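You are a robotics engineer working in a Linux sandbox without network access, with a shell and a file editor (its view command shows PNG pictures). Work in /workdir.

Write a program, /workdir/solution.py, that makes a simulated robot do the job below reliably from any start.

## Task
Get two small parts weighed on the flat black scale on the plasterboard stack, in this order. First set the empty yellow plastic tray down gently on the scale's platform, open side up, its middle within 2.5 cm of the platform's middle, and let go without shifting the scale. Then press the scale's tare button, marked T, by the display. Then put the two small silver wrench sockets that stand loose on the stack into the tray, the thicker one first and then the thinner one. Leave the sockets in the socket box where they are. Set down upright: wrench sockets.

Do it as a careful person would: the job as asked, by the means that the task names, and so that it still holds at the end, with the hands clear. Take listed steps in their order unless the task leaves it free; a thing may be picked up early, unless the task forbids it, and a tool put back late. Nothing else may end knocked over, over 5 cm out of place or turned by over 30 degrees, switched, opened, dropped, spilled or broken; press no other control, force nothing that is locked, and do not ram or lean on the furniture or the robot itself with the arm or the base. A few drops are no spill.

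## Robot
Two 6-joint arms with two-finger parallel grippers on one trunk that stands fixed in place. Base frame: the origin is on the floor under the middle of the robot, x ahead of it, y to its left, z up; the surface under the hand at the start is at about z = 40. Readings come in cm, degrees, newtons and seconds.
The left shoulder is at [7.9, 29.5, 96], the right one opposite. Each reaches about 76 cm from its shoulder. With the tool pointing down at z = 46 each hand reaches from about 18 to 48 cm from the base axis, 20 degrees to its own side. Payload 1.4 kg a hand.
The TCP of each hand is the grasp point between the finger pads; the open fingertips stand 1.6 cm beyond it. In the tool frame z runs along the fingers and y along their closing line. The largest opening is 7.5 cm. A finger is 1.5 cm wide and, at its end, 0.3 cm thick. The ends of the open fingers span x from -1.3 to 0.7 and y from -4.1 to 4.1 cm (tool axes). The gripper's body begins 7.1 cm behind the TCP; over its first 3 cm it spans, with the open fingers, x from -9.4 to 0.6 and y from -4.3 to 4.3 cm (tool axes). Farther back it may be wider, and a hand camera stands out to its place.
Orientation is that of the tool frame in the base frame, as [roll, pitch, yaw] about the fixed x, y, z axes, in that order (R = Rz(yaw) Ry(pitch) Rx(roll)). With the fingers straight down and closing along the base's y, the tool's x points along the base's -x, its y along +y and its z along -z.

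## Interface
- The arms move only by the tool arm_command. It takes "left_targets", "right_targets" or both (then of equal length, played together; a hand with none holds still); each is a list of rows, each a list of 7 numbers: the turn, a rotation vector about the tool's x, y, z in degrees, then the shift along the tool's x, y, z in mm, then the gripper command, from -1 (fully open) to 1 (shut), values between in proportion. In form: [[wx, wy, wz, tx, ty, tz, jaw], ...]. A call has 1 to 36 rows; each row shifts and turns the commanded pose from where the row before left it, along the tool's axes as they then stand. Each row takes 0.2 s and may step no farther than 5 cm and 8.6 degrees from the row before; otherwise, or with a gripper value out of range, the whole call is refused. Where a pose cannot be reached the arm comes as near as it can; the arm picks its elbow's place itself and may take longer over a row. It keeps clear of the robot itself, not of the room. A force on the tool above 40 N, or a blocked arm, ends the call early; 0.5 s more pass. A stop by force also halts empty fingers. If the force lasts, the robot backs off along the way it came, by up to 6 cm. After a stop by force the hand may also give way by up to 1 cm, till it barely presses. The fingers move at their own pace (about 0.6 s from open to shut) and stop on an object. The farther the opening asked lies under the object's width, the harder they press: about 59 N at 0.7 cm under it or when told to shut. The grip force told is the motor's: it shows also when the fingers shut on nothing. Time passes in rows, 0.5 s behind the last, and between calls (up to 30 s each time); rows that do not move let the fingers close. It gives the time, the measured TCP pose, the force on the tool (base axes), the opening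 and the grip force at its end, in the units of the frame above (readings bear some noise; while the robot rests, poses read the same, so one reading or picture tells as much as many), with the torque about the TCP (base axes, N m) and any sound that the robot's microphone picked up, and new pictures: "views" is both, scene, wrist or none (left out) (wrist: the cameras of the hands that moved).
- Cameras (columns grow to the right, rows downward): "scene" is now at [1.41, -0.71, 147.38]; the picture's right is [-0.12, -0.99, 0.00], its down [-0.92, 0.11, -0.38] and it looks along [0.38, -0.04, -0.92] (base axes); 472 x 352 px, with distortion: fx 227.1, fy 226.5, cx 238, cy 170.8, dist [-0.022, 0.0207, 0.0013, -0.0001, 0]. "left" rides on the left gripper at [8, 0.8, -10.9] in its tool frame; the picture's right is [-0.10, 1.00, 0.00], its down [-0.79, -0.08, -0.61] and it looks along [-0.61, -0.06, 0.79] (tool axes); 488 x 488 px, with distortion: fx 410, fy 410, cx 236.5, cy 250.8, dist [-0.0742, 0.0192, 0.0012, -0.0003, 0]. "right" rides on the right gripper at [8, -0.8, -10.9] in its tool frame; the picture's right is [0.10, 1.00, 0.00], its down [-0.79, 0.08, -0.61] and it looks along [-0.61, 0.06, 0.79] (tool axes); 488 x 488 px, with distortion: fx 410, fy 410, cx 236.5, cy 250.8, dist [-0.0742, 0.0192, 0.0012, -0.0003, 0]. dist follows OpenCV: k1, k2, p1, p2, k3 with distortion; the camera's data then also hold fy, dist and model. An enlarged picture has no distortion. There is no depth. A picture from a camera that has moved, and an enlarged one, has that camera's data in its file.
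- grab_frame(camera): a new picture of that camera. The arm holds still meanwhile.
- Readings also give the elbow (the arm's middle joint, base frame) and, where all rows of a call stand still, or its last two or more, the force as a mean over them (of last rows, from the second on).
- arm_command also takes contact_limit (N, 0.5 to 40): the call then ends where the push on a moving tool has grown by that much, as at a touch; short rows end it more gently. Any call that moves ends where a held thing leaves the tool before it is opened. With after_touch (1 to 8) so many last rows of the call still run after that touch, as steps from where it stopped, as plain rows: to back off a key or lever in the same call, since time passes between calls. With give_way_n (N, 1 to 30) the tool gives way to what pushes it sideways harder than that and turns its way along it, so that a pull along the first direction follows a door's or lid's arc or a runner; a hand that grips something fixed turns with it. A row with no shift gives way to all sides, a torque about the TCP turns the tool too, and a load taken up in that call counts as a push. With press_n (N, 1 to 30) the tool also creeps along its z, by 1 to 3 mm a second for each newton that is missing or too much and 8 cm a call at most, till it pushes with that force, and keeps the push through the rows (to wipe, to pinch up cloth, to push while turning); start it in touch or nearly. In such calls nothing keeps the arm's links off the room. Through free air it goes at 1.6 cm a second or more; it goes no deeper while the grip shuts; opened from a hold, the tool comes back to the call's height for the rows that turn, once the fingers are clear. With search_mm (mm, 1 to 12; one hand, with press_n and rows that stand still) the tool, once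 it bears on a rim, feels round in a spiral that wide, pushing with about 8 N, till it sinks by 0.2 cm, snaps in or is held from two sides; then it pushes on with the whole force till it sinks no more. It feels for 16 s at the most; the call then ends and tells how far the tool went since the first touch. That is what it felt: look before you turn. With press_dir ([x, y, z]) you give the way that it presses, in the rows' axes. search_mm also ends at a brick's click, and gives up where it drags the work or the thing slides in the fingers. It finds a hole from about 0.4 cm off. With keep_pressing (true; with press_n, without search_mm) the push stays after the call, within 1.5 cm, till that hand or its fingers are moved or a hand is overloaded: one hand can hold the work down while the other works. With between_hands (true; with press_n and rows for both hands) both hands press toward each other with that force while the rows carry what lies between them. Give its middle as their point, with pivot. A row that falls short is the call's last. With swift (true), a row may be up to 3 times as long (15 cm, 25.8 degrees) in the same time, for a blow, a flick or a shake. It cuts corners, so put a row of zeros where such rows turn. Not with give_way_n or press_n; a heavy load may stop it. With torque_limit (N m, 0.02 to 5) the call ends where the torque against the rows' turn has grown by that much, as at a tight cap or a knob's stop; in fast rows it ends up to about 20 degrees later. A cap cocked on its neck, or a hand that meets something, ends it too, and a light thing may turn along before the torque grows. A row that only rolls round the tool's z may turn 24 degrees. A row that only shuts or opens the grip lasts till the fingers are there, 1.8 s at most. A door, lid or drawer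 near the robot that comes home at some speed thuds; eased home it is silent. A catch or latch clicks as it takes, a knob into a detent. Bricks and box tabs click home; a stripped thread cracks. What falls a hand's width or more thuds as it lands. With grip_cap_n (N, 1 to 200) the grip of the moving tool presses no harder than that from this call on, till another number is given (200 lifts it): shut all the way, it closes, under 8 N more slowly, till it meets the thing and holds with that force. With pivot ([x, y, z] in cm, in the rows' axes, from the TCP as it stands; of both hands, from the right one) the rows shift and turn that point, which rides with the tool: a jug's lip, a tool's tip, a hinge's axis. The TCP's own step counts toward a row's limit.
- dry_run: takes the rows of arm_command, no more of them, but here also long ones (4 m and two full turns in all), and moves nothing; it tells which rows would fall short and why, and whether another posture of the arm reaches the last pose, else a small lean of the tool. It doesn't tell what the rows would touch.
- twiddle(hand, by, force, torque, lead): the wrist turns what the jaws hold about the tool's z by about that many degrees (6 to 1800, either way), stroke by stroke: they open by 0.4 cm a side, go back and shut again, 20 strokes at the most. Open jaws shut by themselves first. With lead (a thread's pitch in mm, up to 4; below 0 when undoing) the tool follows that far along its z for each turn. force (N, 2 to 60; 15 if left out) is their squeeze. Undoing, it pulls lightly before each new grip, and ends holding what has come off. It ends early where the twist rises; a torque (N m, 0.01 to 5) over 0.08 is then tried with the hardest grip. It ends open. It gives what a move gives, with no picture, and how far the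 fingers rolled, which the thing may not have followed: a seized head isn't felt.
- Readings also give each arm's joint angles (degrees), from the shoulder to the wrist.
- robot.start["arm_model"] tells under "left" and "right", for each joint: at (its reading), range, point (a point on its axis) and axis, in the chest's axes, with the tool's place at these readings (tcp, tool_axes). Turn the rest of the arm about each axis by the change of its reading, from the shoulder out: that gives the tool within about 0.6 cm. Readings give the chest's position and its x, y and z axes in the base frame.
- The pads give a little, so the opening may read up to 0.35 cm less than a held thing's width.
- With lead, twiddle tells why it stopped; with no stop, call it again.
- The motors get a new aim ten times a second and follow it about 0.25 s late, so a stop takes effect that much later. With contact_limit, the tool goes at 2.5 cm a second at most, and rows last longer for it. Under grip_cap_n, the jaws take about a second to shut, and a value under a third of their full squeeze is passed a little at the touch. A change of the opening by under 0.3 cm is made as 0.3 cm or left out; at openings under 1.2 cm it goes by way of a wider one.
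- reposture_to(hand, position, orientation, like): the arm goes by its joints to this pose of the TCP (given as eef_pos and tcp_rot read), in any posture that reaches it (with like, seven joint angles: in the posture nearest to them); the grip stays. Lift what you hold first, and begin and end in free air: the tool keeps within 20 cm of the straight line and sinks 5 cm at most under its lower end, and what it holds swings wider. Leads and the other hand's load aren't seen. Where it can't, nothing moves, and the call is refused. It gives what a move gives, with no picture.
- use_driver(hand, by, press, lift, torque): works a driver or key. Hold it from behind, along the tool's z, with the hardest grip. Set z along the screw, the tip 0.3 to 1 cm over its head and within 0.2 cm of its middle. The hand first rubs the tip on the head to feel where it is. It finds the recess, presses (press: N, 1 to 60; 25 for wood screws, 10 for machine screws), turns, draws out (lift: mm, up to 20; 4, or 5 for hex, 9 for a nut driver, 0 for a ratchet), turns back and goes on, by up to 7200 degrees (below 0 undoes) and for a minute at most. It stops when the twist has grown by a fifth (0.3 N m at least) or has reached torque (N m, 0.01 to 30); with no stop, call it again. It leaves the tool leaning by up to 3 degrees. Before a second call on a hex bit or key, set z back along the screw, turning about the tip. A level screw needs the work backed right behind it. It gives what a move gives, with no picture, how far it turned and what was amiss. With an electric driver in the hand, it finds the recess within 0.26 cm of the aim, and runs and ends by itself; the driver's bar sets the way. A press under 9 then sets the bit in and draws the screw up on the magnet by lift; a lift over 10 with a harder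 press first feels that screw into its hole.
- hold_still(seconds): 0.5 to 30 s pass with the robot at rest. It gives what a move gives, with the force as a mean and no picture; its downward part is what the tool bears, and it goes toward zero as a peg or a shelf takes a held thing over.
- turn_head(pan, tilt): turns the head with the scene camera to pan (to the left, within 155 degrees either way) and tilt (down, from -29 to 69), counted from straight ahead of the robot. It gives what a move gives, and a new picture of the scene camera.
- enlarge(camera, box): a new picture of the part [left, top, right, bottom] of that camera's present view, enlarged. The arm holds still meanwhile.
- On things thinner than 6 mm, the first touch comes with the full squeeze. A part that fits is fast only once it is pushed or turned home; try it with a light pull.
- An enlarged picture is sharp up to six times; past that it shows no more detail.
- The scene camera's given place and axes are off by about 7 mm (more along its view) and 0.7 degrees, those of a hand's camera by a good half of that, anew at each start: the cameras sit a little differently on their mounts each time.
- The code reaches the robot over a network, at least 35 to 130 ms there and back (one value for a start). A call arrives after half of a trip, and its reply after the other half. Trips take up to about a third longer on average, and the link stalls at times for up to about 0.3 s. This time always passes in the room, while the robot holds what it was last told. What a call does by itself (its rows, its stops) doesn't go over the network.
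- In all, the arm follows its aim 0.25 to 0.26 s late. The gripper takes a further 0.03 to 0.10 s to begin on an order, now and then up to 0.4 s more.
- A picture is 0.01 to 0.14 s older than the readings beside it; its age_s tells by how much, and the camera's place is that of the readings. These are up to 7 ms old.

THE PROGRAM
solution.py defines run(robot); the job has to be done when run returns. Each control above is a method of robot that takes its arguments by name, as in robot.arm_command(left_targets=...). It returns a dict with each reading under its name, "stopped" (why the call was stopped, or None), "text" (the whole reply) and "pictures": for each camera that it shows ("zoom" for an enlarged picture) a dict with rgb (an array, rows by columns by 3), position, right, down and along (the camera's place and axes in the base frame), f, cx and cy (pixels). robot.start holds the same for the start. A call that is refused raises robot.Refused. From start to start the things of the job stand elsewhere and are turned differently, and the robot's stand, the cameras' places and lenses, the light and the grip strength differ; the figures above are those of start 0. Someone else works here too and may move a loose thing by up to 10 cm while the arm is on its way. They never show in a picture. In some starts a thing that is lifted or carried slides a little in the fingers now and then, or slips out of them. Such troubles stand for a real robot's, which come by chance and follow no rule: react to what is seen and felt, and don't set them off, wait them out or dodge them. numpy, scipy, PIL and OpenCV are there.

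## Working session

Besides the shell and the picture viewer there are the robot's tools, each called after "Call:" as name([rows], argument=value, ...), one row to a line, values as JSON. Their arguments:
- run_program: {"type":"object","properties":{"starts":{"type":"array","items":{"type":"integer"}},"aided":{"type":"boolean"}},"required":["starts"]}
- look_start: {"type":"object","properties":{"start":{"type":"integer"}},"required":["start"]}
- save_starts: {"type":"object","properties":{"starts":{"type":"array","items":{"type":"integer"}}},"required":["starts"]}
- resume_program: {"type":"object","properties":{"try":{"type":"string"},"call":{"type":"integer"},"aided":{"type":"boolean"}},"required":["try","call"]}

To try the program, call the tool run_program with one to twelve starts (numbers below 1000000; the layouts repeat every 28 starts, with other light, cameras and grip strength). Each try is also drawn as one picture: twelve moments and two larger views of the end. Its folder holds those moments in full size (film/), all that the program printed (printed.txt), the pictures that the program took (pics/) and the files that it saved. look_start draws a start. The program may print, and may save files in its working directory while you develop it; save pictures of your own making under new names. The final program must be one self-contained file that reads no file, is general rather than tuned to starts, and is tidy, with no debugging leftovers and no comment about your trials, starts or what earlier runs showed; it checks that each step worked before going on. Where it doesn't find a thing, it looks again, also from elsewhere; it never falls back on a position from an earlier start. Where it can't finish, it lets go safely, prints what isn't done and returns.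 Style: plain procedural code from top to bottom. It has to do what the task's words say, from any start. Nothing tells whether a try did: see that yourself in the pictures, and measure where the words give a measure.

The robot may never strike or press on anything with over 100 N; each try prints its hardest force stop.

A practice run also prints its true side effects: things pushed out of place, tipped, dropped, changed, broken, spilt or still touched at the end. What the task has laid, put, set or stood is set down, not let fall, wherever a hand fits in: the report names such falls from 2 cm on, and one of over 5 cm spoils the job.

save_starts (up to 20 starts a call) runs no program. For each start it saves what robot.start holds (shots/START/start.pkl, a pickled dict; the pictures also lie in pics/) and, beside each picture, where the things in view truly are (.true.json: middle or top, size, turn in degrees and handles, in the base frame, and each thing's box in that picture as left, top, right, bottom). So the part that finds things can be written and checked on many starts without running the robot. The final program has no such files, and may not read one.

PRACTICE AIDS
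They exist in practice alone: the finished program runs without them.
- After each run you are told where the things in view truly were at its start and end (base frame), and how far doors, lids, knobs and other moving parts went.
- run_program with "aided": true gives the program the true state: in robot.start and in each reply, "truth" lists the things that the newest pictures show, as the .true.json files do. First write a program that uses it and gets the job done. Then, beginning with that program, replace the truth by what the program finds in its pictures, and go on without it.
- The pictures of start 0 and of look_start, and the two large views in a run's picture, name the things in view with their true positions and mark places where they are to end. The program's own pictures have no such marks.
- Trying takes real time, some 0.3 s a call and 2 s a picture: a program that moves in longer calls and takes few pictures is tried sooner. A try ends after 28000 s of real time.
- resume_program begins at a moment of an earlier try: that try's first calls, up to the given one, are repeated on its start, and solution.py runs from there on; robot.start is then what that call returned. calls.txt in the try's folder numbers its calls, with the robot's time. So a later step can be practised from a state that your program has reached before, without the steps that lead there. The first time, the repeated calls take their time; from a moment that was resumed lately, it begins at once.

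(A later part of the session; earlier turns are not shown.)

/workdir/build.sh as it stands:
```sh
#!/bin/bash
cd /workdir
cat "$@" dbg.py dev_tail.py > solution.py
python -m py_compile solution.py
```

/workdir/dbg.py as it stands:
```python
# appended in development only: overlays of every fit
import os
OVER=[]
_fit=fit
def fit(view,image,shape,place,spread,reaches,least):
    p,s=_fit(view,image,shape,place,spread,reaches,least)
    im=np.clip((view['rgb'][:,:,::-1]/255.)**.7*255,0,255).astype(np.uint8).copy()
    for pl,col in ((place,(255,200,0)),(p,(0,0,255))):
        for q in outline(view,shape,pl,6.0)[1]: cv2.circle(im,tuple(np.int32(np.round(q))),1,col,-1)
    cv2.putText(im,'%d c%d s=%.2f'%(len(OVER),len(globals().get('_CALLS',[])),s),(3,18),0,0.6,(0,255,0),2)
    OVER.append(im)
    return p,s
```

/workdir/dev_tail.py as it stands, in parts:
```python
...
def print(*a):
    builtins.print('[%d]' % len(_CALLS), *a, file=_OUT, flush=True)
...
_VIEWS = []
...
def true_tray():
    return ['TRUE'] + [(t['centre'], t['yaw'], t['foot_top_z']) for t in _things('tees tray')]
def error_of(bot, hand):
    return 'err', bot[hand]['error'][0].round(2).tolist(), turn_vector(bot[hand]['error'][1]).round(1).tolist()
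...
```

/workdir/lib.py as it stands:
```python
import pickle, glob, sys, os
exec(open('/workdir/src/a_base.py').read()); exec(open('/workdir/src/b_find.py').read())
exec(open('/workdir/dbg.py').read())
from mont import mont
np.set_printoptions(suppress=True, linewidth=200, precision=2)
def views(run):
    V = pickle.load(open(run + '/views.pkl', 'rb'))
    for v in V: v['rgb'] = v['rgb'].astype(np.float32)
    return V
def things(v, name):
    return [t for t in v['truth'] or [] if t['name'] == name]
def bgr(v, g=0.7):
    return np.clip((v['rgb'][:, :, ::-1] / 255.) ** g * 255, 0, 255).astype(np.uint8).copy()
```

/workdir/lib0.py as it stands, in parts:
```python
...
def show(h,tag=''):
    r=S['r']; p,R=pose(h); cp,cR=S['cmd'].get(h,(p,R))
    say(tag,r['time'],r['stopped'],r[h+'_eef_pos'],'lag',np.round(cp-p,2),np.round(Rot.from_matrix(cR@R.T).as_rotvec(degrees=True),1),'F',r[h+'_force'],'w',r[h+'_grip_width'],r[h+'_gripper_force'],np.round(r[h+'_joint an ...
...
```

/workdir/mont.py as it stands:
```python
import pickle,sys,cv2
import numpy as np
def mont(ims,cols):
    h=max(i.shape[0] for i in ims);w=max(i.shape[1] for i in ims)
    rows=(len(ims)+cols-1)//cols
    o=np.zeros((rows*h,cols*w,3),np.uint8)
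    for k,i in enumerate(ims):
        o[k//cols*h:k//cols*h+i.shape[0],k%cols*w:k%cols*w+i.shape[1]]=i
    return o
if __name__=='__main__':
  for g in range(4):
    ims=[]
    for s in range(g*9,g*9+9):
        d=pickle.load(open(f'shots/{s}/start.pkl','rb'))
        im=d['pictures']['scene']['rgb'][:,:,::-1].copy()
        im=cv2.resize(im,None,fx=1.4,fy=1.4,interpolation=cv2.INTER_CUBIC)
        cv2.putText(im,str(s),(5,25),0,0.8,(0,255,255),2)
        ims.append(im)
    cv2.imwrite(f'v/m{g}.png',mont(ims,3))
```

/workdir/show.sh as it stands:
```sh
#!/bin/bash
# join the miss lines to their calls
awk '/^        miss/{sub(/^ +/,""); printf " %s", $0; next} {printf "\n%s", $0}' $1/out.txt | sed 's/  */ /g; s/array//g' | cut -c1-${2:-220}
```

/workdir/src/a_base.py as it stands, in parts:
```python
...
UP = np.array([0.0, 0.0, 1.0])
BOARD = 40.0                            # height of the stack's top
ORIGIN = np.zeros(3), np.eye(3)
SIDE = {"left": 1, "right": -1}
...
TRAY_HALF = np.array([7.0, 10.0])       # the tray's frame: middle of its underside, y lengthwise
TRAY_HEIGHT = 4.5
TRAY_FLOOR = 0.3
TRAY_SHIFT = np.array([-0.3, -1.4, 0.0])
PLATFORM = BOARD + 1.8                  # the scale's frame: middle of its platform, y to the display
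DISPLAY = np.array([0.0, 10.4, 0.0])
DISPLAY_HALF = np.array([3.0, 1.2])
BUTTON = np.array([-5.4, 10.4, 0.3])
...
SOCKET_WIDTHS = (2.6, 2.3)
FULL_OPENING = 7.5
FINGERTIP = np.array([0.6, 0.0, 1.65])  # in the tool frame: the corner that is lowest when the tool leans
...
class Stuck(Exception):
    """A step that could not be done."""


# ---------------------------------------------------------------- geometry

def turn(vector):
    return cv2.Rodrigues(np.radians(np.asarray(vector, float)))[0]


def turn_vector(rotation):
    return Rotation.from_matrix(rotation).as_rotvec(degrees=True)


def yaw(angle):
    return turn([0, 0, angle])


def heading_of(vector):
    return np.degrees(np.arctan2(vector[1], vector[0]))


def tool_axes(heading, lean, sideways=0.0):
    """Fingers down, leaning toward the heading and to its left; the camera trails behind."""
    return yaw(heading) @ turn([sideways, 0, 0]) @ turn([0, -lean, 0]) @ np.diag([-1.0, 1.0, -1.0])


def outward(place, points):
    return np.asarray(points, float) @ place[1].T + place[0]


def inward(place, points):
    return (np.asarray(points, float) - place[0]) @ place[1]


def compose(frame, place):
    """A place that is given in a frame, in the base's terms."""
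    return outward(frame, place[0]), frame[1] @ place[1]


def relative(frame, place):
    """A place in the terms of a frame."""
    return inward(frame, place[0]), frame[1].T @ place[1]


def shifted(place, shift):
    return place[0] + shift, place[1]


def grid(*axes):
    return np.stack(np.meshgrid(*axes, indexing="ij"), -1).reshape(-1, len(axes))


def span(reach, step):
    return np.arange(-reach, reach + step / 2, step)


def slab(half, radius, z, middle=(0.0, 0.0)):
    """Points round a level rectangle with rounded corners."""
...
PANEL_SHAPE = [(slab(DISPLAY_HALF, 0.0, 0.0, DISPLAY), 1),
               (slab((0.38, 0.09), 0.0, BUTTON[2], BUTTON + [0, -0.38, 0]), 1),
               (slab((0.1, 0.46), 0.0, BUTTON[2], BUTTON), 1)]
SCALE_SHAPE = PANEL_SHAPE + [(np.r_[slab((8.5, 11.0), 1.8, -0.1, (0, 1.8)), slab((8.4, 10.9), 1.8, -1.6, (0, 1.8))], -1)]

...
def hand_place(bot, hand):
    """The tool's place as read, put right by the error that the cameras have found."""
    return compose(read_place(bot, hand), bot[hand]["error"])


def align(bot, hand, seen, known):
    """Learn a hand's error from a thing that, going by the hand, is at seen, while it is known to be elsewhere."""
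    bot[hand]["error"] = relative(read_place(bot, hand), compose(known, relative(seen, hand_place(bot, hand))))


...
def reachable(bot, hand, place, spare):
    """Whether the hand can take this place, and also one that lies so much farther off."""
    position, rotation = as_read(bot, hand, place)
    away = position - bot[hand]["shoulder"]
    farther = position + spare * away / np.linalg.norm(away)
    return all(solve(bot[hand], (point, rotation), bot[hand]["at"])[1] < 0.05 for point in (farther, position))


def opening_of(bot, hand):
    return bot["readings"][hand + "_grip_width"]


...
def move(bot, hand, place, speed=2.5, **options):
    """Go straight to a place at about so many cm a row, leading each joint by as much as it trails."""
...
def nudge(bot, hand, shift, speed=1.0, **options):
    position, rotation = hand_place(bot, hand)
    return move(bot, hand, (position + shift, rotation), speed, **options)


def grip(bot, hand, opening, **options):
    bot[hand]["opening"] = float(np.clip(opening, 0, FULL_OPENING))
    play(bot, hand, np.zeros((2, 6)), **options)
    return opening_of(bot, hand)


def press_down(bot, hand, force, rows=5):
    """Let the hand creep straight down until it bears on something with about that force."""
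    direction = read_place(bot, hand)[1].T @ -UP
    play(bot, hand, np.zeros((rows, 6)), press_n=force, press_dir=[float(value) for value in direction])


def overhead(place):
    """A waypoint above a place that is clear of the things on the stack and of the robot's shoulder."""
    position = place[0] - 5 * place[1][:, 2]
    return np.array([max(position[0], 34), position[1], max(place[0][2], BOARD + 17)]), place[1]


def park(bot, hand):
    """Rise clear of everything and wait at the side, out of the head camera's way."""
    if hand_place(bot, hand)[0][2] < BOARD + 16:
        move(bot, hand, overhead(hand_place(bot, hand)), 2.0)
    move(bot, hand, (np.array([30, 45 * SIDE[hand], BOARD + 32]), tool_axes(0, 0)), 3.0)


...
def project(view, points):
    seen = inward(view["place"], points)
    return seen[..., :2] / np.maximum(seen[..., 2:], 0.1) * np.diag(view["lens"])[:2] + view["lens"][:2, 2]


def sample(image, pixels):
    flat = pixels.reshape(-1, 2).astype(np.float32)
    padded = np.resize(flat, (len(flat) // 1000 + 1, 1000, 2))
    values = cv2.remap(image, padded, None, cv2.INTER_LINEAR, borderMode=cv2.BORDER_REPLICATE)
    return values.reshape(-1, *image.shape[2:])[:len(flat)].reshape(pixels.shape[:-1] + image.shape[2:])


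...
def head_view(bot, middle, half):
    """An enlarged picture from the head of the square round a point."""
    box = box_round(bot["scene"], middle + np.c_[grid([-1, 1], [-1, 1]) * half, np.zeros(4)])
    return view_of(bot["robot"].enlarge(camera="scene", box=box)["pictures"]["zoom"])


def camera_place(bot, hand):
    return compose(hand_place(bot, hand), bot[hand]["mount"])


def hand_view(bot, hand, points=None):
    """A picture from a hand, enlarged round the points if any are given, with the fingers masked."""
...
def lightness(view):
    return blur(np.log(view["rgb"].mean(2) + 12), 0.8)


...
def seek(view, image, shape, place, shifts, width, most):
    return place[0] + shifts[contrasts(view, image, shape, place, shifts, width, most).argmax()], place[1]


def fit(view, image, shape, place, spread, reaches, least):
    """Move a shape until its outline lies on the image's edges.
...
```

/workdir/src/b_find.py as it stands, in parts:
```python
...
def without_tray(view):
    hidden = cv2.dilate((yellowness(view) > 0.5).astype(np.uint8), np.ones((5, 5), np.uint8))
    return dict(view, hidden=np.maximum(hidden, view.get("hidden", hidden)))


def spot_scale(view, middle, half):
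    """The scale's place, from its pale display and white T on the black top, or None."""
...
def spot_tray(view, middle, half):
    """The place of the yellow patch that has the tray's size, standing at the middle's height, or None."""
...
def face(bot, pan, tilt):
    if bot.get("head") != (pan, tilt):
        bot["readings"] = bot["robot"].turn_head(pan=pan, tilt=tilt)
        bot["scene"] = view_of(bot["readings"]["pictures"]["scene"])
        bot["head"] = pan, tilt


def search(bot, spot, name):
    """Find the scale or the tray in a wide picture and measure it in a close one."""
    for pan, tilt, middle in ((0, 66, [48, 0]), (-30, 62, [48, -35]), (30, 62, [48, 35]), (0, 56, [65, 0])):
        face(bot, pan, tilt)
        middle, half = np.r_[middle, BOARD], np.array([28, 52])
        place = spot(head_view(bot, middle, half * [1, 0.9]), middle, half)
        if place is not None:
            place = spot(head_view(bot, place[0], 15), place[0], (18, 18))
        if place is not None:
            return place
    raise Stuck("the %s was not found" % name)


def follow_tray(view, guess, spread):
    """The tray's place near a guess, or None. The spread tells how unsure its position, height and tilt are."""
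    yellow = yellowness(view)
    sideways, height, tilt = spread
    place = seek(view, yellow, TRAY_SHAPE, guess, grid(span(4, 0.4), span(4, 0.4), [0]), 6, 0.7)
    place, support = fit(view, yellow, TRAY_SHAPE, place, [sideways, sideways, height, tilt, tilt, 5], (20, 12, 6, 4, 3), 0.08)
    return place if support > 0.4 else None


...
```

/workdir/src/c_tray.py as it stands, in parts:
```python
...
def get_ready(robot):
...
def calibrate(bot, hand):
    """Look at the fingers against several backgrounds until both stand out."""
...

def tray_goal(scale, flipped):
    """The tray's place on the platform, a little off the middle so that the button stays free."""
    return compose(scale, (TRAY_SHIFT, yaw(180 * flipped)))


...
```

Call:
run_program(starts=[3,10], aided=true)

```text
start 3: the program ran to its end; ended at 24 s after 22 calls; force stops 0; side effects: none; picture: runs/011_start3/film.png
truly, at the start (base frame, cm): tees tray middle [46.9, -25.3, 42.2], turned -178.0 degrees; mixing scale pan top [44.1, 3.2, 41.8], turned -178.0 degrees; mixing scale tare button middle [38.3, 13.4, 41.9], slid to -0.0 (shut 0.0, open 0.2); wrench socket middle [42.0, 19.0, 41.3], turned 180.0 degrees; tees tray top [46.9, -25.3, 40.3], turned -178.0 degrees; wrench socket middle [30.5, 28.7, 41.3], turned 170.0 degrees; grey wire offcut middle [47.9, 37.7, 40.7]; twin and earth drum middle [39.2, 49.0, 45.5], turned -150.0 degrees; mixing scale middle [44.0, 5.0, 40.9], turned -178.0 degrees
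truly, at the end (base frame, cm): tees tray middle [49.7, -34.8, 42.2], turned -178.0 degrees; mixing scale pan top [44.1, 3.2, 41.8], turned -178.0 degrees; mixing scale tare button middle [38.3, 13.4, 41.9], slid to -0.0 (shut 0.0, open 0.2); wrench socket middle [42.0, 19.0, 41.3], turned 180.0 degrees; tees tray top [49.7, -34.8, 40.3], turned -178.0 degrees; wrench socket middle [30.5, 28.7, 41.3], turned 170.0 degrees; twin and earth drum middle [39.2, 49.0, 45.5], turned -150.0 degrees; battery pack middle [48.4, -57.9, 43.8], turned -176.0 degrees; grey wire offcut middle [47.9, 37.7, 40.7]; angle grinder middle [64.3, -56.3, 46.0], turned -176.0 degrees
truly, parts that move: mixing scale tare button slides from 0 (shut) to 2 (open) mm: -0 at the start, -0 to -0 on the way, -0 at the end; bare grinder spindle turns from 0 (shut) to 360 (open) degrees: -0 at the start, -0 to -0 on the way, -0 at the end
Traceback (most recent call last):
  File "solution.py", line 830, in run
    _run(_Proxy(robot))
    ~~~~^^^^^^^^^^^^^^^
  File "solution.py", line 739, in run
    scale, tray = set_tray(bot)
                  ~~~~~~~~^^^^^
  File "solution.py", line 672, in set_tray
    print('on scale', inward(scale, tray[0]).round(2), scale[0].round(2), tray_sits_well(scale, tray), true_tray())  # DEV
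                                    ~~~~^^^
TypeError: 'NoneType' object is not subscriptable

start 10: the program ran to its end; ended at 82 s after 79 calls; force stops 0; side effects: none; picture: runs/011_start10/film.png
truly, at the start (base frame, cm): tees tray middle [58.7, -26.8, 42.2], turned -178.0 degrees; mixing scale pan top [54.0, 3.2, 41.8], turned -178.0 degrees; mixing scale tare button middle [48.3, 13.4, 41.9], slid to -0.0 (shut 0.0, open 0.2); wrench socket middle [52.0, 19.0, 41.3], turned -180.0 degrees; tees tray top [58.7, -26.8, 40.3], turned -178.0 degrees; wrench socket middle [37.8, 20.0, 41.3], turned 58.0 degrees; mixing scale middle [54.0, 5.0, 40.9], turned -178.0 degrees; grey wire offcut middle [57.9, 37.7, 40.7]; twin and earth drum middle [49.2, 49.0, 45.5], turned -150.0 degrees
truly, at the end (base frame, cm): tees tray middle [54.3, 2.0, 44.0], turned -179.0 degrees; mixing scale pan top [54.0, 3.2, 41.8], turned -178.0 degrees; mixing scale tare button middle [48.3, 13.4, 41.9], slid to -0.0 (shut 0.0, open 0.2); wrench socket middle [52.0, 19.0, 41.3], turned -180.0 degrees; tees tray top [54.3, 2.0, 42.1], turned -179.0 degrees; wrench socket middle [37.8, 20.0, 41.3], turned 58.0 degrees; twin and earth drum middle [49.2, 49.0, 45.5], turned -150.0 degrees; battery pack middle [58.4, -57.9, 43.8], turned -176.0 degrees; grey wire offcut middle [57.9, 37.7, 40.7]
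truly, parts that move: mixing scale tare button slides from 0 (shut) to 2 (open) mm: -0 at the start, -0 to 1 on the way, -0 at the end; angle grinder switch slides from 0 (shut) to 12 (open) mm: 0 at the start, 0 to 0 on the way, 0 at the end; black tool case lid turns from 0 (shut) to 105 (open) degrees: -0 at the start, -0 to -0 on the way, -0 at the end
```

```bash
cd /workdir && for s in 3 10; do ./show.sh $(ls -d runs/*_start$s | tail -1) 200 | grep -a -E "^\[|press_n|reach|stopped|Error"; done
```

```text
[6] mount [([ 7.4 , 0.82, -10.76]), ([ 7.94, -0.76, -11.08])]
[11] spare 2.0 right 0 0.0 20
[11] plan [ 45.96 -25.99 40. ] [42.89 2.77 41.8 ] ['TRUE', ([46.9, -25.3, 42.2], -178.0, [40.0, 44.5])]
[14] on tray ('err', [1.42, 2.34, -0.91], [-0.9, 1.8, 3.4])
[16] on tray ('err', [2.7, 7.27, -1.58], [-1.3, 1.8, 3.3])
[16] pinched False 7.51
[22] Traceback (most recent call last):
TypeError: 'NoneType' object is not subscriptable
[6] mount [([ 8.21, 0.59, -10.52]), ([ 8.33, -0.27, -10.29])]
[11] spare 2.0 right 0 4.0 31
[11] plan [ 57.56 -26.49 40. ] [53.05 3.19 41.8 ] ['TRUE', ([58.7, -26.8, 42.2], -178.0, [40.0, 44.5])]
[14] on tray ('err', [0.91, 0.68, -1.11], [2.0, -0.0, 0.1])
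[16] on tray ('err', [0.94, 0.8, -1.07], [2.6, 0.2, 0.2])
[18] on tray ('err', [1.12, 0.76, -1.18], [2.8, 0.3, 0.4])
[20] pinched True 0.25
[22] tray 0 [ 57.56 -26.49 44. ] [ 56.62 -26.4 43.2 ] (([ 56.38, -26.28, 43.2 ]), ([-0. , 1.4, 1.8])) 0.25 ['TRUE', ([57.6, -26.6, 45.5], -177.0, [42.9, 48.1])]
[24] tray 1 [52.81 -1.21 44. ] [52.59 -1.78 43.82] (([53.07, -2.3 , 43.82]), ([-1. , 0.3, 2.2])) 0.25 ['TRUE', ([53.9, -2.4, 46.3], -178.0, [44.0, 48.7])]
[26] tray 2 [52.7 1.71 43. ] [52.78 1.73 42.95] (([52.74, 1.64, 42.95]), ([-0.5, -0. , -0.2])) 0.25 ['TRUE', ([53.6, 1.5, 45.5], -180.0, [43.0, 47.9])]
[28] tray 3 [52.7 1.71 42.5 ] [52.79 1.6 42.36] (([52.72, 1.71, 42.36]), ([-0.3, -0.1, 0.2])) 0.25 ['TRUE', ([53.6, 1.6, 44.9], -180.0, [42.4, 47.4])]
 .29 32.7 r 5 {'press_n': 1, 'press_dir': ''} [50.23, -7.81, 44.72] F [-2.7, -2.2, 4.6] w 0.25 51.0 
[30] down [52.7 1.71 41.8 ] ['TRUE', ([54.3, 1.9, 44.5], -180.0, [41.8, 47.2])]
[36] on scale [ 0.15 -0.92 0. ] [53.1 3.06 41.8 ] True ['TRUE', ([54.3, 2.0, 44.0], -179.0, [41.8, 46.3])]
[40] button plan 2.0 15 left
[43] on tray ('err', [0.69, 0.12, -0.5], [3.1, -1.3, 2.6])
[43] button 0.99 ('err', [0.77, 0.23, -0.54], [3.1, -1.3, 2.6]) off [-1.84 0.75 9.18]
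[45] on tray ('err', [0.58, 0.21, -0.43], [3.2, -1.1, 2.5])
[45] button 0.94 ('err', [0.65, 0.3, -0.46], [3.2, -1.1, 2.5]) off [0.04 0.02 2.99]
[47] on tray ('err', [0.59, 0.21, -0.38], [3.0, -0.9, 2.4])
[47] button 0.89 ('err', [0.62, 0.31, -0.4], [3.0, -0.9, 2.4]) off [ 0.05 -0.11 0.79]
 .48 53.3 l 5 {'press_n': 3, 'press_dir': ''} [48.4, 13.51, 43.34] F [-6.0, 3.8, 7.2] w 0.0 34.6 ['heard: click']
[48] pressed [-0. -0.07 -0.27] [0.1]
```

```bash
cd /workdir && cat > t_show.py <<'E'
from lib import *
V=views(sys.argv[1]); lo,hi=int(sys.argv[2]),int(sys.argv[3]); cols=int(sys.argv[4]); sc=float(sys.argv[5])
ims=[]
for v in V:
    if lo<=v['call']<=hi:
        im=cv2.resize(bgr(v),None,fx=sc,fy=sc,interpolation=cv2.INTER_AREA); cv2.putText(im,str(v['call']),(3,16),0,.55,(0,255,0),2); ims.append(im)
cv2.imwrite('v/a.png',mont(ims,cols))
E
python t_show.py runs/011_start10 28 99 6 0.55
```

```text
(no output)
```

View /workdir/v/a.png

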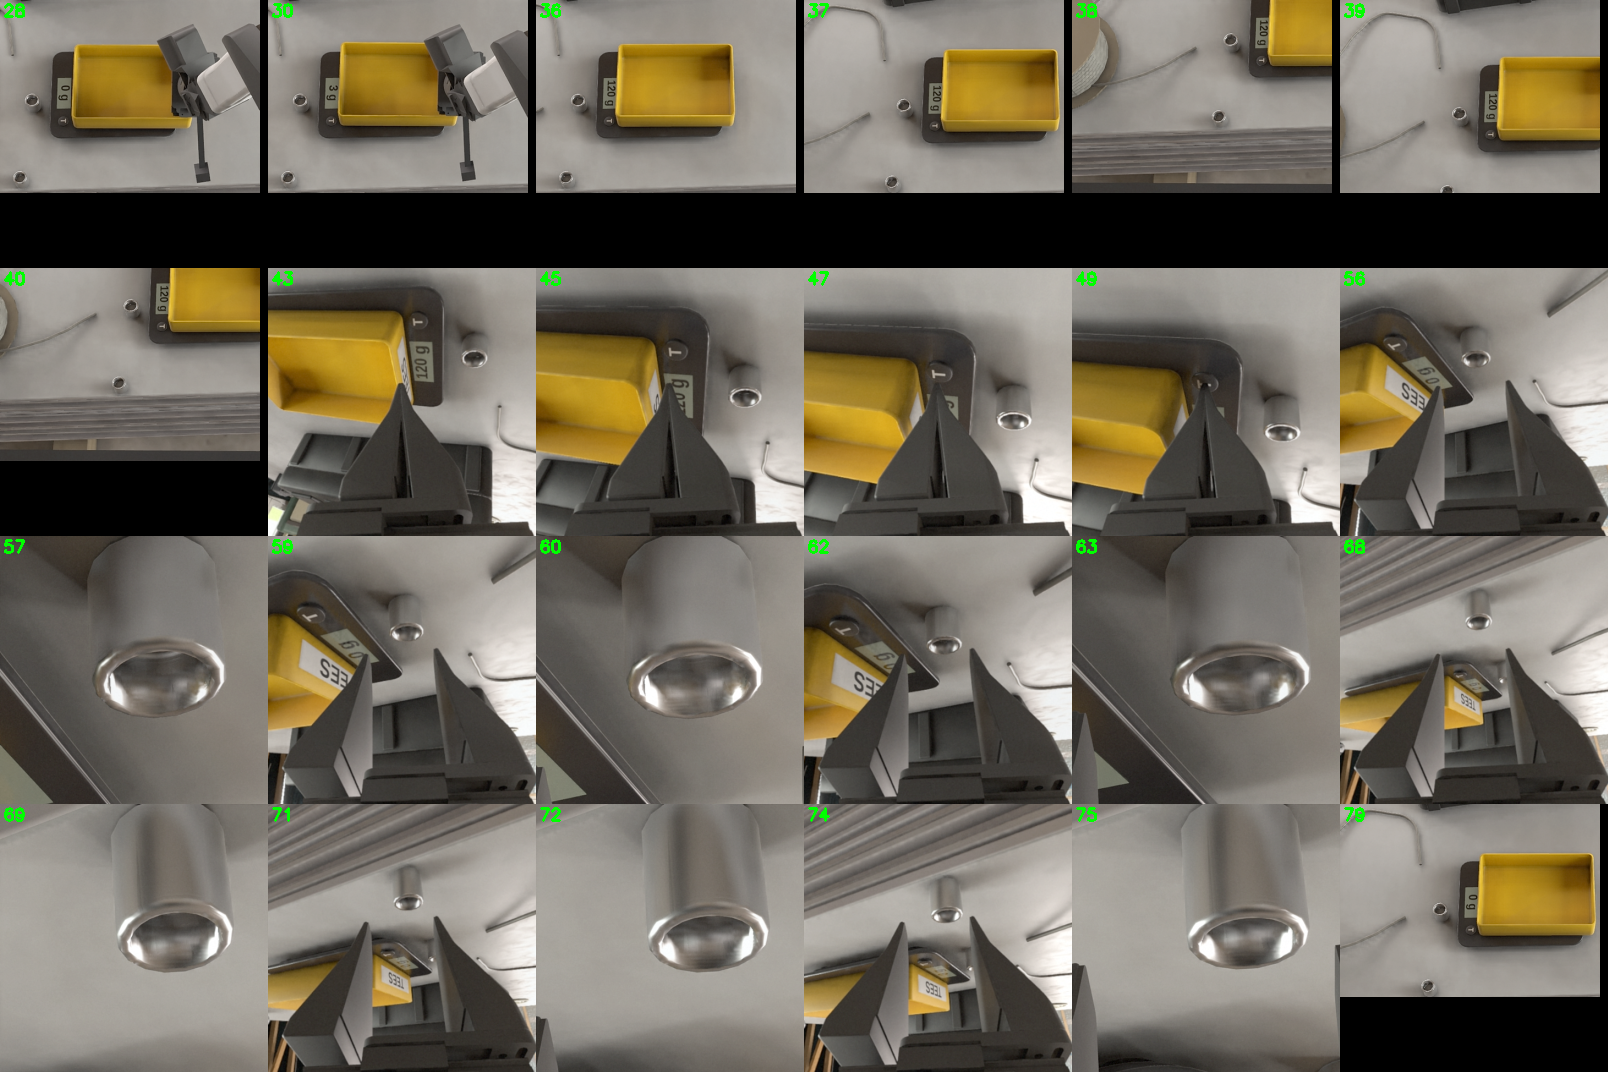

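```bash
cd /workdir && python - <<'E'
s=open('src/b_find.py').read()
a=s.index('def search'); b=s.index('def follow_tray')
s=s[:a]+'''def search(bot, spot):
    """Find the scale or the tray in a wide picture, from one side after another, and measure it in a close one."""
    for pan, tilt, middle in ((0, 66, [48, 0]), (-30, 62, [48, -35]), (30, 62, [48, 35]), (0, 56, [65, 0])):
        face(bot, pan, tilt)
        middle, half = np.r_[middle, BOARD], np.array([28, 52])
        place = spot(head_view(bot, middle, half * [1, 0.9]), middle, half)
        if place is not None:
            place = spot(head_view(bot, place[0], 15), np.r_[place[0][:2], ground_at(bot, place[0])], (18, 18))
        if place is not None:
            return place
    return None


def ground_at(bot, point):
    """The height of the scale or of the board, whichever lies under a point."""
    over_scale = "scale" in bot and (np.abs(inward(bot["scale"], point)[:2] - SCALE_MIDDLE) < SCALE_HALF).all()
    return PLATFORM if over_scale else BOARD


def survey(bot):
    """Measure the scale and the tray afresh. Returns the close picture of the scale."""
    if "scale" not in bot:
        bot["scale"] = search(bot, spot_scale) or give_up("the scale was not found")
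    face(bot, 0, 66)
    view = head_view(bot, bot["scale"][0], 17)
    scale = spot_scale(view, bot["scale"][0], (16, 22))
    if scale is None:
        scale = search(bot, spot_scale) or bot["scale"]
        view = head_view(bot, scale[0], 17)
    bot["scale"] = scale
    tray = spot_tray(view, scale[0], (16, 22))
    if tray is None or np.linalg.norm(tray[0] - scale[0]) > 6:
        tray = search(bot, spot_tray) or give_up("the tray was not found")
    bot["tray"] = tray
    return view


def shows_zero(view, scale):
    """Whether the display's text is as short as "0 g"."""
    points = outward(scale, DISPLAY + grid(span(2.8, 0.05), span(0.45, 0.15) + 0.15, [0]))
    light = sample(lightness(view), project(view, points)).reshape(-1, 7)
    ink = np.percentile(light, 75) - light.min(1)
    columns = np.nonzero(ink > max(0.45 * ink.max(), 0.15))[0]
    print('display', round(float(ink.max()), 2), len(columns) and round(np.ptp(columns) * 0.05, 2))  # DEV
    return len(columns) > 0 and 2.0 < 0.05 * np.ptp(columns) < 3.4


'''+s[b:]
open('src/b_find.py','w').write(s)

s=open('src/a_base.py').read()
s=s.replace('''DISPLAY = np.array''','''SCALE_MIDDLE = np.array([0.0, 1.8])
SCALE_HALF = np.array([8.5, 11.0])
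DISPLAY = np.array''',1)
s=s.replace("np.r_[slab((8.5, 11.0), 1.8, -0.1, (0, 1.8)), slab((8.4, 10.9), 1.8, -1.6, (0, 1.8))], -1)]","np.r_[slab(SCALE_HALF, 1.8, -0.1, SCALE_MIDDLE),\n                                    slab(SCALE_HALF - 0.1, 1.8, -1.6, SCALE_MIDDLE)], -1)]")
s=s.replace('''    """A step that could not be done."""
''','''    """A step that could not be done."""


def give_up(reason):
    raise Stuck(reason)
''')
s=s.replace("TRAY_SHIFT = np.array([-0.3, -1.4, 0.0])","TRAY_SHIFT = np.array([-0.2, -1.45, 0.0])")
open('src/a_base.py','w').write(s)

s=open('src/c_tray.py').read()
a=s.index('def tray_goal'); 
s=s[:a]+'''def tray_goal(bot, flipped):
    """The tray's place on the platform, a little off the middle so that the button stays free."""
    return compose(bot["scale"], (TRAY_SHIFT, yaw(180 * flipped)))


def tray_sits_well(bot):
    place = relative(bot["scale"], bot["tray"])
    corners = outward(place, slab(TRAY_HALF, 1.0, 0.0))
    print('tray in scale', place[0].round(2), round(heading_of(place[1][:, 0]), 1), true_tray())  # DEV
    return np.linalg.norm(place[0][:2]) < 2.15 and corners[:, 1].max() < BUTTON[1] - 0.9


def plan_tray(bot):
    """Choose a hand and a pinch on one wall (in the tray's frame) with which it reaches the tray and its goal."""
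    options = itertools.product(("right", "left"), (0, 180, 90, 270), (0.0, 2.0, 4.0), (20, 26, 31, 36, 41))
    options = sorted(options, key=lambda option: option[3] + 3 * option[2] + 30 * (option[1] % 180 > 0))
    for spare, (hand, heading, back, lean) in itertools.product((2.0, 1.0, 0.0), options):
        across = np.abs(yaw(heading).T @ np.r_[TRAY_HALF, 0])[1]
        pinch = yaw(heading) @ [-back, SIDE[hand] * (across - 0.15), TRAY_HEIGHT - 1.0], tool_axes(heading, lean)
        flipped = (bot["scale"][1] @ pinch[1])[0, 2] < 0
        places = compose(bot["tray"], pinch), compose(tray_goal(bot, flipped), pinch)
        if all(place[1][0, 2] > -0.1 and reachable(bot, hand, place, spare) for place in places):
            print('spare', spare, hand, heading, back, lean)  # DEV
            return hand, pinch, flipped
    give_up("the tray lies out of reach")


def align_on_tray(bot, hand, view, first):
    """Learn the hand's error from a picture of the tray; tell whether the tray stands where it should."""
    seen = follow_tray(view, bot["tray"], (3, 1.5, 4) if first else (1.5, 0.5, 1))
    if seen is None:
        return False
    before = bot[hand]["error"]
    align(bot, hand, seen, bot["tray"])
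    print('on tray', error_of(bot, hand))  # DEV
    if np.linalg.norm(bot[hand]["error"][0] - before[0]) > (4.0 if first else 1.5):
        bot[hand]["error"] = ORIGIN
        return False
    view["place"] = camera_place(bot, hand)
    return True


def pinch_tray(bot, hand, pinch):
    """Lead the fingers down either side of the wall by the hand's camera and shut them."""
    target = compose(bot["tray"], pinch)
    ahead = yaw(heading_of(target[1][:, 2]))
    bot[hand]["opening"] = FULL_OPENING
    move(bot, hand, overhead(target))
    for back, height in ((8, 7.5), (4, 4.5), (0, 0)):
        if not (move(bot, hand, shifted(target, ahead @ [-back, 0, height]), 1.2)
                and align_on_tray(bot, hand, hand_view(bot, hand), back == 8)):
            return False
    if np.linalg.norm(hand_place(bot, hand)[0] - target[0]) > 0.6:
        move(bot, hand, target, 1.0)
    grip(bot, hand, 2.0)
    grip(bot, hand, 0.0, grip_cap_n=40)
    return holds_tray(bot, hand)


def holds_tray(bot, hand):
    return 0.08 < opening_of(bot, hand) < 0.9


def carry_tray(bot, hand, flipped):
    """Lift the pinched tray, bring it over the platform and lower it; the head camera checks each stage."""
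    hold = relative(bot["tray"], hand_place(bot, hand))
    lifted = np.r_[bot["tray"][0][:2], PLATFORM + 2.4], bot["tray"][1]
    for stop in (None, [0, -3, 2.2], [0, 0, 1.4], [0, 0, 0.8]):
        target = lifted if stop is None else shifted(tray_goal(bot, flipped), bot["scale"][1] @ stop)
        move(bot, hand, compose(target, hold), 1.2)
        if not holds_tray(bot, hand):
            return
        guess = compose(hand_place(bot, hand), relative(hold, ORIGIN))
        view = head_view(bot, guess[0], 17)
        tray = follow_tray(view, guess, (3, 0.01, 0.01)) or guess
        print('tray', target[0].round(2), guess[0].round(2), tray[0].round(2), turn_vector(tray[1]).round(1), opening_of(bot, hand), true_tray())  # DEV
        hold = relative(tray, hand_place(bot, hand))
        if stop is not None:
            bot["scale"] = spot_scale(view, bot["scale"][0], (16, 22)) or bot["scale"]
    goal = tray_goal(bot, flipped)
    position, rotation = compose(goal, hold)
    free_end_first = turn(1.2 * np.cross(UP, goal[0] - position) / TRAY_HALF[1])
    move(bot, hand, (position + 0.1 * UP, free_end_first @ rotation), 0.15)
    head_view(bot, goal[0], 17)  # DEV
    print('down', goal[0].round(2), true_tray())  # DEV


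def let_go(bot, hand, gap):
    """Ease the grip, open to so much more than the held width and rise straight out."""
    width = opening_of(bot, hand)
    if width < FULL_OPENING - 1:
        grip(bot, hand, width + 0.4)
        grip(bot, hand, width + gap)
    nudge(bot, hand, 4.5 * UP, 0.8)


def set_tray(bot):
    for _ in range(6):
        hand, pinch, flipped = plan_tray(bot)
        if pinch_tray(bot, hand, pinch):
            carry_tray(bot, hand, flipped)
        let_go(bot, hand, 2.0)
        park(bot, hand)
        survey(bot)
        if tray_sits_well(bot):
            return
    give_up("the tray would not come to rest on the platform")


# ---------------------------------------------------------------- the tare button

def plan_button(bot):
    """Choose a hand and a pose with its shut fingers on the button, leaning away from the tray."""
    for spare, lean, hand in itertools.product((2.0, 1.0, 0.0), (15, 21, 27, 33), SIDE):
        heading = 0 if bot["scale"][1][0, 0] > 0 else 180
        axes = tool_axes(heading, lean, -13 if heading == 0 else 13)
        touch = compose(bot["scale"], (BUTTON + [0, 0.1, 0] - axes @ FINGERTIP, axes))
        if reachable(bot, hand, shifted(touch, -0.8 * UP), spare):
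            print('button plan', spare, lean, hand)  # DEV
            return hand, touch
    give_up("the tare button lies out of reach")


def reach_button(bot, hand, touch):
    """Lead the shut fingers to just above the button by the hand's camera; tell whether they got there."""
    bot[hand]["opening"] = 0.0
    move(bot, hand, overhead(touch))
    for height in (7.0, 3.0, 1.0, 0.7, 0.5):
        move(bot, hand, shifted(touch, height * UP - max(height - 3, 0) / 2 * touch[1][:, 2]), 1.0)
        view = hand_view(bot, hand)
        if not align_on_tray(bot, hand, view, height > 5):
            return False
        view, light = without_tray(view), lightness(view)
        seen = seek(view, light, PANEL_SHAPE, bot["scale"], grid(span(1.2, 0.1), span(1.2, 0.1), [0]), 3, 0.5)
        seen, support = fit(view, light, PANEL_SHAPE, seen, [1, 1, 0.05, 0.01, 0.01, 0.01], (6, 4, 3), 0.04)
        if support > 0.5:
            align(bot, hand, seen, bot["scale"])
        off = hand_place(bot, hand)[0] - touch[0]
        print('button', round(support, 2), error_of(bot, hand), 'off', off.round(2))  # DEV
        if off[2] < 1.5 and np.linalg.norm(off[:2]) < (0.3 if height > 0.5 else 0.55):
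            return True
    return False


def tare(bot):
    """Press the button until the display shows zero; where it can't be read, the button's click must do."""
    clicks = 0
    for force in (3, 4, 6, 9, 12):
        hand, touch = plan_button(bot)
        if reach_button(bot, hand, touch):
            press_down(bot, hand, force, 6)
            clicks += "click" in bot["readings"]["text"]
            print('pressed', (hand_place(bot, hand)[0] - touch[0]).round(2), clicks)  # DEV
        nudge(bot, hand, 3 * UP)
        park(bot, hand)
        view = survey(bot)
        if not tray_sits_well(bot):
            set_tray(bot)
        elif shows_zero(view, bot["scale"]) or clicks > 1:
            return
    give_up("the display does not show zero")
'''
open('src/c_tray.py','w').write(s)
E
cat > src/x_collect.py <<'E'


def run(robot):
    bot = get_ready(robot)
    for hand in SIDE:
        calibrate(bot, hand)
        park(bot, hand)
    print('mount', [bot[h]['mount'][0].round(2) for h in SIDE])
    shows_zero(survey(bot), bot['scale'])
    set_tray(bot)
    shows_zero(_VIEWS[-1] | {'rgb': _VIEWS[-1]['rgb'].astype(np.float32)}, bot['scale'])
    tare(bot)
    hand, scale = 'left', bot['scale']
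    head_view(bot, scale[0] + [-9, 22, 0], 12)
    truth = robot.grab_frame(camera='scene')['truth'] + robot.start['truth']
    rng = np.random.default_rng(int(scale[0][0] * 1000))
    for width in SOCKET_WIDTHS:
        mouth = np.array([t for t in truth if t['name'] == 'wrench socket' and t['size'][0] == width][0]['centre']) + 1.3 * UP
        mouth = mouth + scale[0] - np.array([t for t in truth if t['name'] == 'mixing scale pan'][0]['top'])
        axes = tool_axes(heading_of(mouth - bot[hand]['shoulder']) / 2, rng.uniform(18, 24) + (scale[0][0] - 44))
        bot[hand]['opening'] = width + 1.3
        move(bot, hand, overhead((mouth, axes)))
        for h in (7, 2.8):
            move(bot, hand, (mouth + (h - 0.5) * UP, axes), 1.5)
            if h == 7: hand_view(bot, hand)
            hand_view(bot, hand, mouth + grid([-1, 1], [-1, 1], [-0.5, 0.5]) * (3.5 if h == 7 else 2.2))
        nudge(bot, hand, 2 * UP)
        move(bot, hand, overhead((mouth, axes)))
    park(bot, hand)
E
./build.sh src/a_base.py src/b_find.py src/c_tray.py src/x_collect.py
cat > brief.sh <<'E'
#!/bin/bash
# brief.sh RUN PATTERN
for d in runs/$1_start*; do echo "== $d"; ./show.sh $d ${3:-200} | grep -a -E "$2|reach|stopped|Error|Stuck"; done
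E
chmod +x brief.sh
```

```text
(no output)
```

Call:
run_program(starts=[3,6,13,18,1,4], aided=true)

```text
start 3: the program ran to its end; ended at 77 s after 70 calls; force stops 0; side effects: none; picture: runs/012_start3/film.png
truly, at the start (base frame, cm): tees tray middle [46.9, -25.3, 42.2], turned -178.0 degrees; mixing scale pan top [44.1, 3.2, 41.8], turned -178.0 degrees; mixing scale tare button middle [38.3, 13.4, 41.9], slid to -0.0 (shut 0.0, open 0.2); wrench socket middle [42.0, 19.0, 41.3], turned 180.0 degrees; tees tray top [46.9, -25.3, 40.3], turned -178.0 degrees; wrench socket middle [30.5, 28.7, 41.3], turned 170.0 degrees; grey wire offcut middle [47.9, 37.7, 40.7]; twin and earth drum middle [39.2, 49.0, 45.5], turned -150.0 degrees; mixing scale middle [44.0, 5.0, 40.9], turned -178.0 degrees
truly, at the end (base frame, cm): tees tray middle [44.4, 2.2, 44.0], turned -179.0 degrees; mixing scale pan top [44.1, 3.2, 41.8], turned -178.0 degrees; mixing scale tare button middle [38.3, 13.4, 41.9], slid to -0.0 (shut 0.0, open 0.2); wrench socket middle [42.0, 19.0, 41.3], turned 180.0 degrees; tees tray top [44.4, 2.2, 42.1], turned -179.0 degrees; wrench socket middle [30.5, 28.7, 41.3], turned 170.0 degrees; twin and earth drum middle [39.2, 49.0, 45.5], turned -150.0 degrees; grey wire offcut middle [47.9, 37.7, 40.7]; battery pack middle [48.4, -57.9, 43.8], turned -176.0 degrees
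truly, parts that move: mixing scale tare button slides from 0 (shut) to 2 (open) mm: -0 at the start, -0 to 2 on the way, -0 at the end; bare grinder spindle turns from 0 (shut) to 360 (open) degrees: -0 at the start, -0 to -0 on the way, -0 at the end; black tool case lid turns from 0 (shut) to 105 (open) degrees: -0 at the start, -0 to -0 on the way, -0 at the end; black tool case handle turns from 0 (shut) to 90 (open) degrees: -0 at the start, -0 to -0 on the way, -0 at the end

start 6: the program ran to its end; ended at 126 s after 104 calls; force stops 0; side effects: none; picture: runs/012_start6/film.png
truly, at the start (base frame, cm): tees tray middle [57.3, -25.1, 42.2], turned -178.0 degrees; mixing scale pan top [49.1, 3.2, 41.8], turned -178.0 degrees; mixing scale tare button middle [43.3, 13.4, 41.9], slid to -0.0 (shut 0.0, open 0.2); wrench socket middle [47.0, 19.0, 41.3], turned 180.0 degrees; tees tray top [57.3, -25.1, 40.3], turned -178.0 degrees; wrench socket middle [36.4, 17.5, 41.3], turned 16.0 degrees; mixing scale middle [49.0, 5.0, 40.9], turned -178.0 degrees; battery pack middle [53.4, -57.9, 43.8], turned -176.0 degrees; grey wire offcut middle [52.9, 37.7, 40.7]; twin and earth drum middle [44.2, 49.0, 45.5], turned -150.0 degrees; angle grinder middle [69.3, -56.3, 46.0], turned -176.0 degrees
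truly, at the end (base frame, cm): tees tray middle [48.9, 1.1, 44.0], turned -179.0 degrees; mixing scale pan top [49.1, 3.2, 41.8], turned -178.0 degrees; mixing scale tare button middle [43.3, 13.4, 41.9], slid to -0.0 (shut 0.0, open 0.2); wrench socket middle [47.0, 19.0, 41.3], turned 180.0 degrees; tees tray top [48.9, 1.1, 42.1], turned -179.0 degrees; wrench socket middle [36.4, 17.5, 41.3], turned 16.0 degrees; twin and earth drum middle [44.2, 49.0, 45.5], turned -150.0 degrees; battery pack middle [53.4, -57.9, 43.8], turned -176.0 degrees; grey wire offcut middle [52.9, 37.7, 40.7]
truly, parts that move: mixing scale tare button slides from 0 (shut) to 2 (open) mm: -0 at the start, -0 to 2 on the way, -0 at the end; bare grinder spindle turns from 0 (shut) to 360 (open) degrees: -0 at the start, -0 to -0 on the way, -0 at the end; black tool case lid turns from 0 (shut) to 105 (open) degrees: -0 at the start, -0 to -0 on the way, -0 at the end; black tool case handle turns from 0 (shut) to 90 (open) degrees: -0 at the start, -0 to -0 on the way, -0 at the end

start 13: the program ran to its end; ended at 80 s after 70 calls; force stops 0; side effects: none; picture: runs/012_start13/film.png
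truly, at the start (base frame, cm): tees tray middle [53.2, -30.0, 42.2], turned -178.0 degrees; mixing scale pan top [49.0, 3.2, 41.8], turned -178.0 degrees; mixing scale tare button middle [43.3, 13.4, 41.9], slid to -0.0 (shut 0.0, open 0.2); wrench socket middle [47.0, 19.0, 41.3], turned -180.0 degrees; tees tray top [53.2, -30.0, 40.3], turned -178.0 degrees; wrench socket middle [33.4, 31.2, 41.3], turned -128.0 degrees; mixing scale middle [49.0, 5.0, 40.9], turned -178.0 degrees; grey wire offcut middle [52.9, 37.7, 40.7]; twin and earth drum middle [44.2, 49.0, 45.5], turned -150.0 degrees
truly, at the end (base frame, cm): tees tray middle [50.3, 2.2, 44.0], turned 180.0 degrees; mixing scale pan top [49.0, 3.2, 41.8], turned -178.0 degrees; mixing scale tare button middle [43.3, 13.4, 41.9], slid to -0.0 (shut 0.0, open 0.2); wrench socket middle [47.0, 19.0, 41.3], turned -180.0 degrees; tees tray top [50.3, 2.2, 42.1], turned 180.0 degrees; wrench socket middle [33.4, 31.2, 41.3], turned -128.0 degrees; twin and earth drum middle [44.2, 49.0, 45.5], turned -150.0 degrees; battery pack middle [53.4, -57.9, 43.8], turned -176.0 degrees; grey wire offcut middle [52.9, 37.7, 40.7]
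truly, parts that move: mixing scale tare button slides from 0 (shut) to 2 (open) mm: -0 at the start, -0 to 2 on the way, -0 at the end; bare grinder spindle turns from 0 (shut) to 360 (open) degrees: -0 at the start, -0 to -0 on the way, -0 at the end; black tool case lid turns from 0 (shut) to 105 (open) degrees: -0 at the start, -0 to -0 on the way, -0 at the end

start 18: the program ran to its end; ended at 80 s after 70 calls; force stops 0; side effects: none; picture: runs/012_start18/film.png
truly, at the start (base frame, cm): tees tray middle [54.1, -19.8, 42.2], turned -178.0 degrees; mixing scale pan top [54.0, 3.2, 41.8], turned -178.0 degrees; mixing scale tare button middle [48.3, 13.4, 41.9], slid to -0.0 (shut 0.0, open 0.2); wrench socket middle [47.8, 19.3, 41.3], turned -21.0 degrees; tees tray top [54.1, -19.8, 40.3], turned -178.0 degrees; wrench socket middle [39.4, 21.5, 41.3], turned -110.0 degrees; battery pack middle [58.4, -57.9, 43.8], turned -176.0 degrees; mixing scale middle [54.0, 5.0, 40.9], turned -178.0 degrees; grey wire offcut middle [57.9, 37.7, 40.7]; twin and earth drum middle [49.2, 49.0, 45.5], turned -150.0 degrees
truly, at the end (base frame, cm): tees tray middle [54.5, 1.7, 44.0], turned -179.0 degrees; mixing scale pan top [54.0, 3.2, 41.8], turned -178.0 degrees; mixing scale tare button middle [48.3, 13.4, 41.9], slid to -0.0 (shut 0.0, open 0.2); wrench socket middle [47.8, 19.3, 41.3], turned -21.0 degrees; tees tray top [54.5, 1.7, 42.1], turned -179.0 degrees; wrench socket middle [39.4, 21.5, 41.3], turned -110.0 degrees; twin and earth drum middle [49.2, 49.0, 45.5], turned -150.0 degrees; battery pack middle [58.4, -57.9, 43.8], turned -176.0 degrees; grey wire offcut middle [57.9, 37.7, 40.7]
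truly, parts that move: mixing scale tare button slides from 0 (shut) to 2 (open) mm: -0 at the start, -0 to 2 on the way, -0 at the end; black tool case lid turns from 0 (shut) to 105 (open) degrees: -0 at the start, -0 to -0 on the way, -0 at the end

start 1: the program ran to its end; ended at 154 s after 138 calls; force stops 0; side effects: none; picture: runs/012_start1/film.png
truly, at the start (base frame, cm): tees tray middle [51.7, -17.8, 42.2], turned -178.0 degrees; mixing scale pan top [49.0, 8.2, 41.8], turned -178.0 degrees; mixing scale tare button middle [43.3, 18.4, 41.9], slid to -0.0 (shut 0.0, open 0.2); wrench socket middle [43.8, 24.4, 41.3], turned 157.0 degrees; tees tray top [51.7, -17.8, 40.3], turned -178.0 degrees; wrench socket middle [34.3, 23.5, 41.3], turned -162.0 degrees; mixing scale middle [49.0, 10.0, 40.9], turned -178.0 degrees; grey wire offcut middle [52.9, 42.7, 40.7]; twin and earth drum middle [44.2, 54.0, 45.5], turned -150.0 degrees
truly, at the end (base frame, cm): tees tray middle [49.5, 6.7, 44.0], turned -179.0 degrees; mixing scale pan top [49.0, 8.2, 41.8], turned -178.0 degrees; mixing scale tare button middle [43.3, 18.4, 41.9], slid to -0.0 (shut 0.0, open 0.2); wrench socket middle [43.8, 24.4, 41.3], turned 157.0 degrees; tees tray top [49.5, 6.7, 42.1], turned -179.0 degrees; wrench socket middle [34.3, 23.5, 41.3], turned -162.0 degrees; twin and earth drum middle [44.2, 54.0, 45.5], turned -150.0 degrees; battery pack middle [53.4, -52.9, 43.8], turned -176.0 degrees; grey wire offcut middle [52.9, 42.7, 40.7]
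truly, parts that move: mixing scale tare button slides from 0 (shut) to 2 (open) mm: -0 at the start, -0 to 2 on the way, -0 at the end; angle grinder switch slides from 0 (shut) to 12 (open) mm: 0 at the start, 0 to 0 on the way, 0 at the end; bare grinder spindle turns from 0 (shut) to 360 (open) degrees: -0 at the start, -0 to -0 on the way, -0 at the end; black tool case lid turns from 0 (shut) to 105 (open) degrees: -0 at the start, -0 to -0 on the way, -0 at the end; black tool case handle turns from 0 (shut) to 90 (open) degrees: -0 at the start, -0 to -0 on the way, -0 at the end

start 4: the program ran to its end; ended at 79 s after 68 calls; force stops 0; side effects: none; picture: runs/012_start4/film.png
truly, at the start (base frame, cm): tees tray middle [49.9, -19.2, 42.2], turned -178.0 degrees; mixing scale pan top [44.1, 3.2, 41.8], turned -178.0 degrees; mixing scale tare button middle [38.3, 13.4, 41.9], slid to -0.0 (shut 0.0, open 0.2); wrench socket middle [44.2, 21.4, 41.3], turned 57.0 degrees; tees tray top [49.9, -19.2, 40.3], turned -178.0 degrees; wrench socket middle [28.9, 21.5, 41.3], turned 101.0 degrees; mixing scale middle [44.0, 5.0, 40.9], turned -178.0 degrees; grey wire offcut middle [47.9, 37.7, 40.7]; twin and earth drum middle [39.2, 49.0, 45.5], turned -150.0 degrees
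truly, at the end (base frame, cm): tees tray middle [44.3, 2.0, 44.0], turned -180.0 degrees; mixing scale pan top [44.1, 3.2, 41.8], turned -178.0 degrees; mixing scale tare button middle [38.3, 13.4, 41.9], slid to -0.0 (shut 0.0, open 0.2); wrench socket middle [44.2, 21.4, 41.3], turned 57.0 degrees; tees tray top [44.3, 2.0, 42.1], turned -180.0 degrees; wrench socket middle [28.9, 21.5, 41.3], turned 101.0 degrees; twin and earth drum middle [39.2, 49.0, 45.5], turned -150.0 degrees; battery pack middle [48.4, -57.9, 43.8], turned -176.0 degrees; grey wire offcut middle [47.9, 37.7, 40.7]
truly, parts that move: mixing scale tare button slides from 0 (shut) to 2 (open) mm: -0 at the start, -0 to 2 on the way, -0 at the end; bare grinder spindle turns from 0 (shut) to 360 (open) degrees: -0 at the start, -0 to -0 on the way, -0 at the end; black tool case lid turns from 0 (shut) to 105 (open) degrees: -0 at the start, -0 to -0 on the way, -0 at the end; black tool case handle turns from 0 (shut) to 90 (open) degrees: -0 at the start, -0 to -0 on the way, -0 at the end
```

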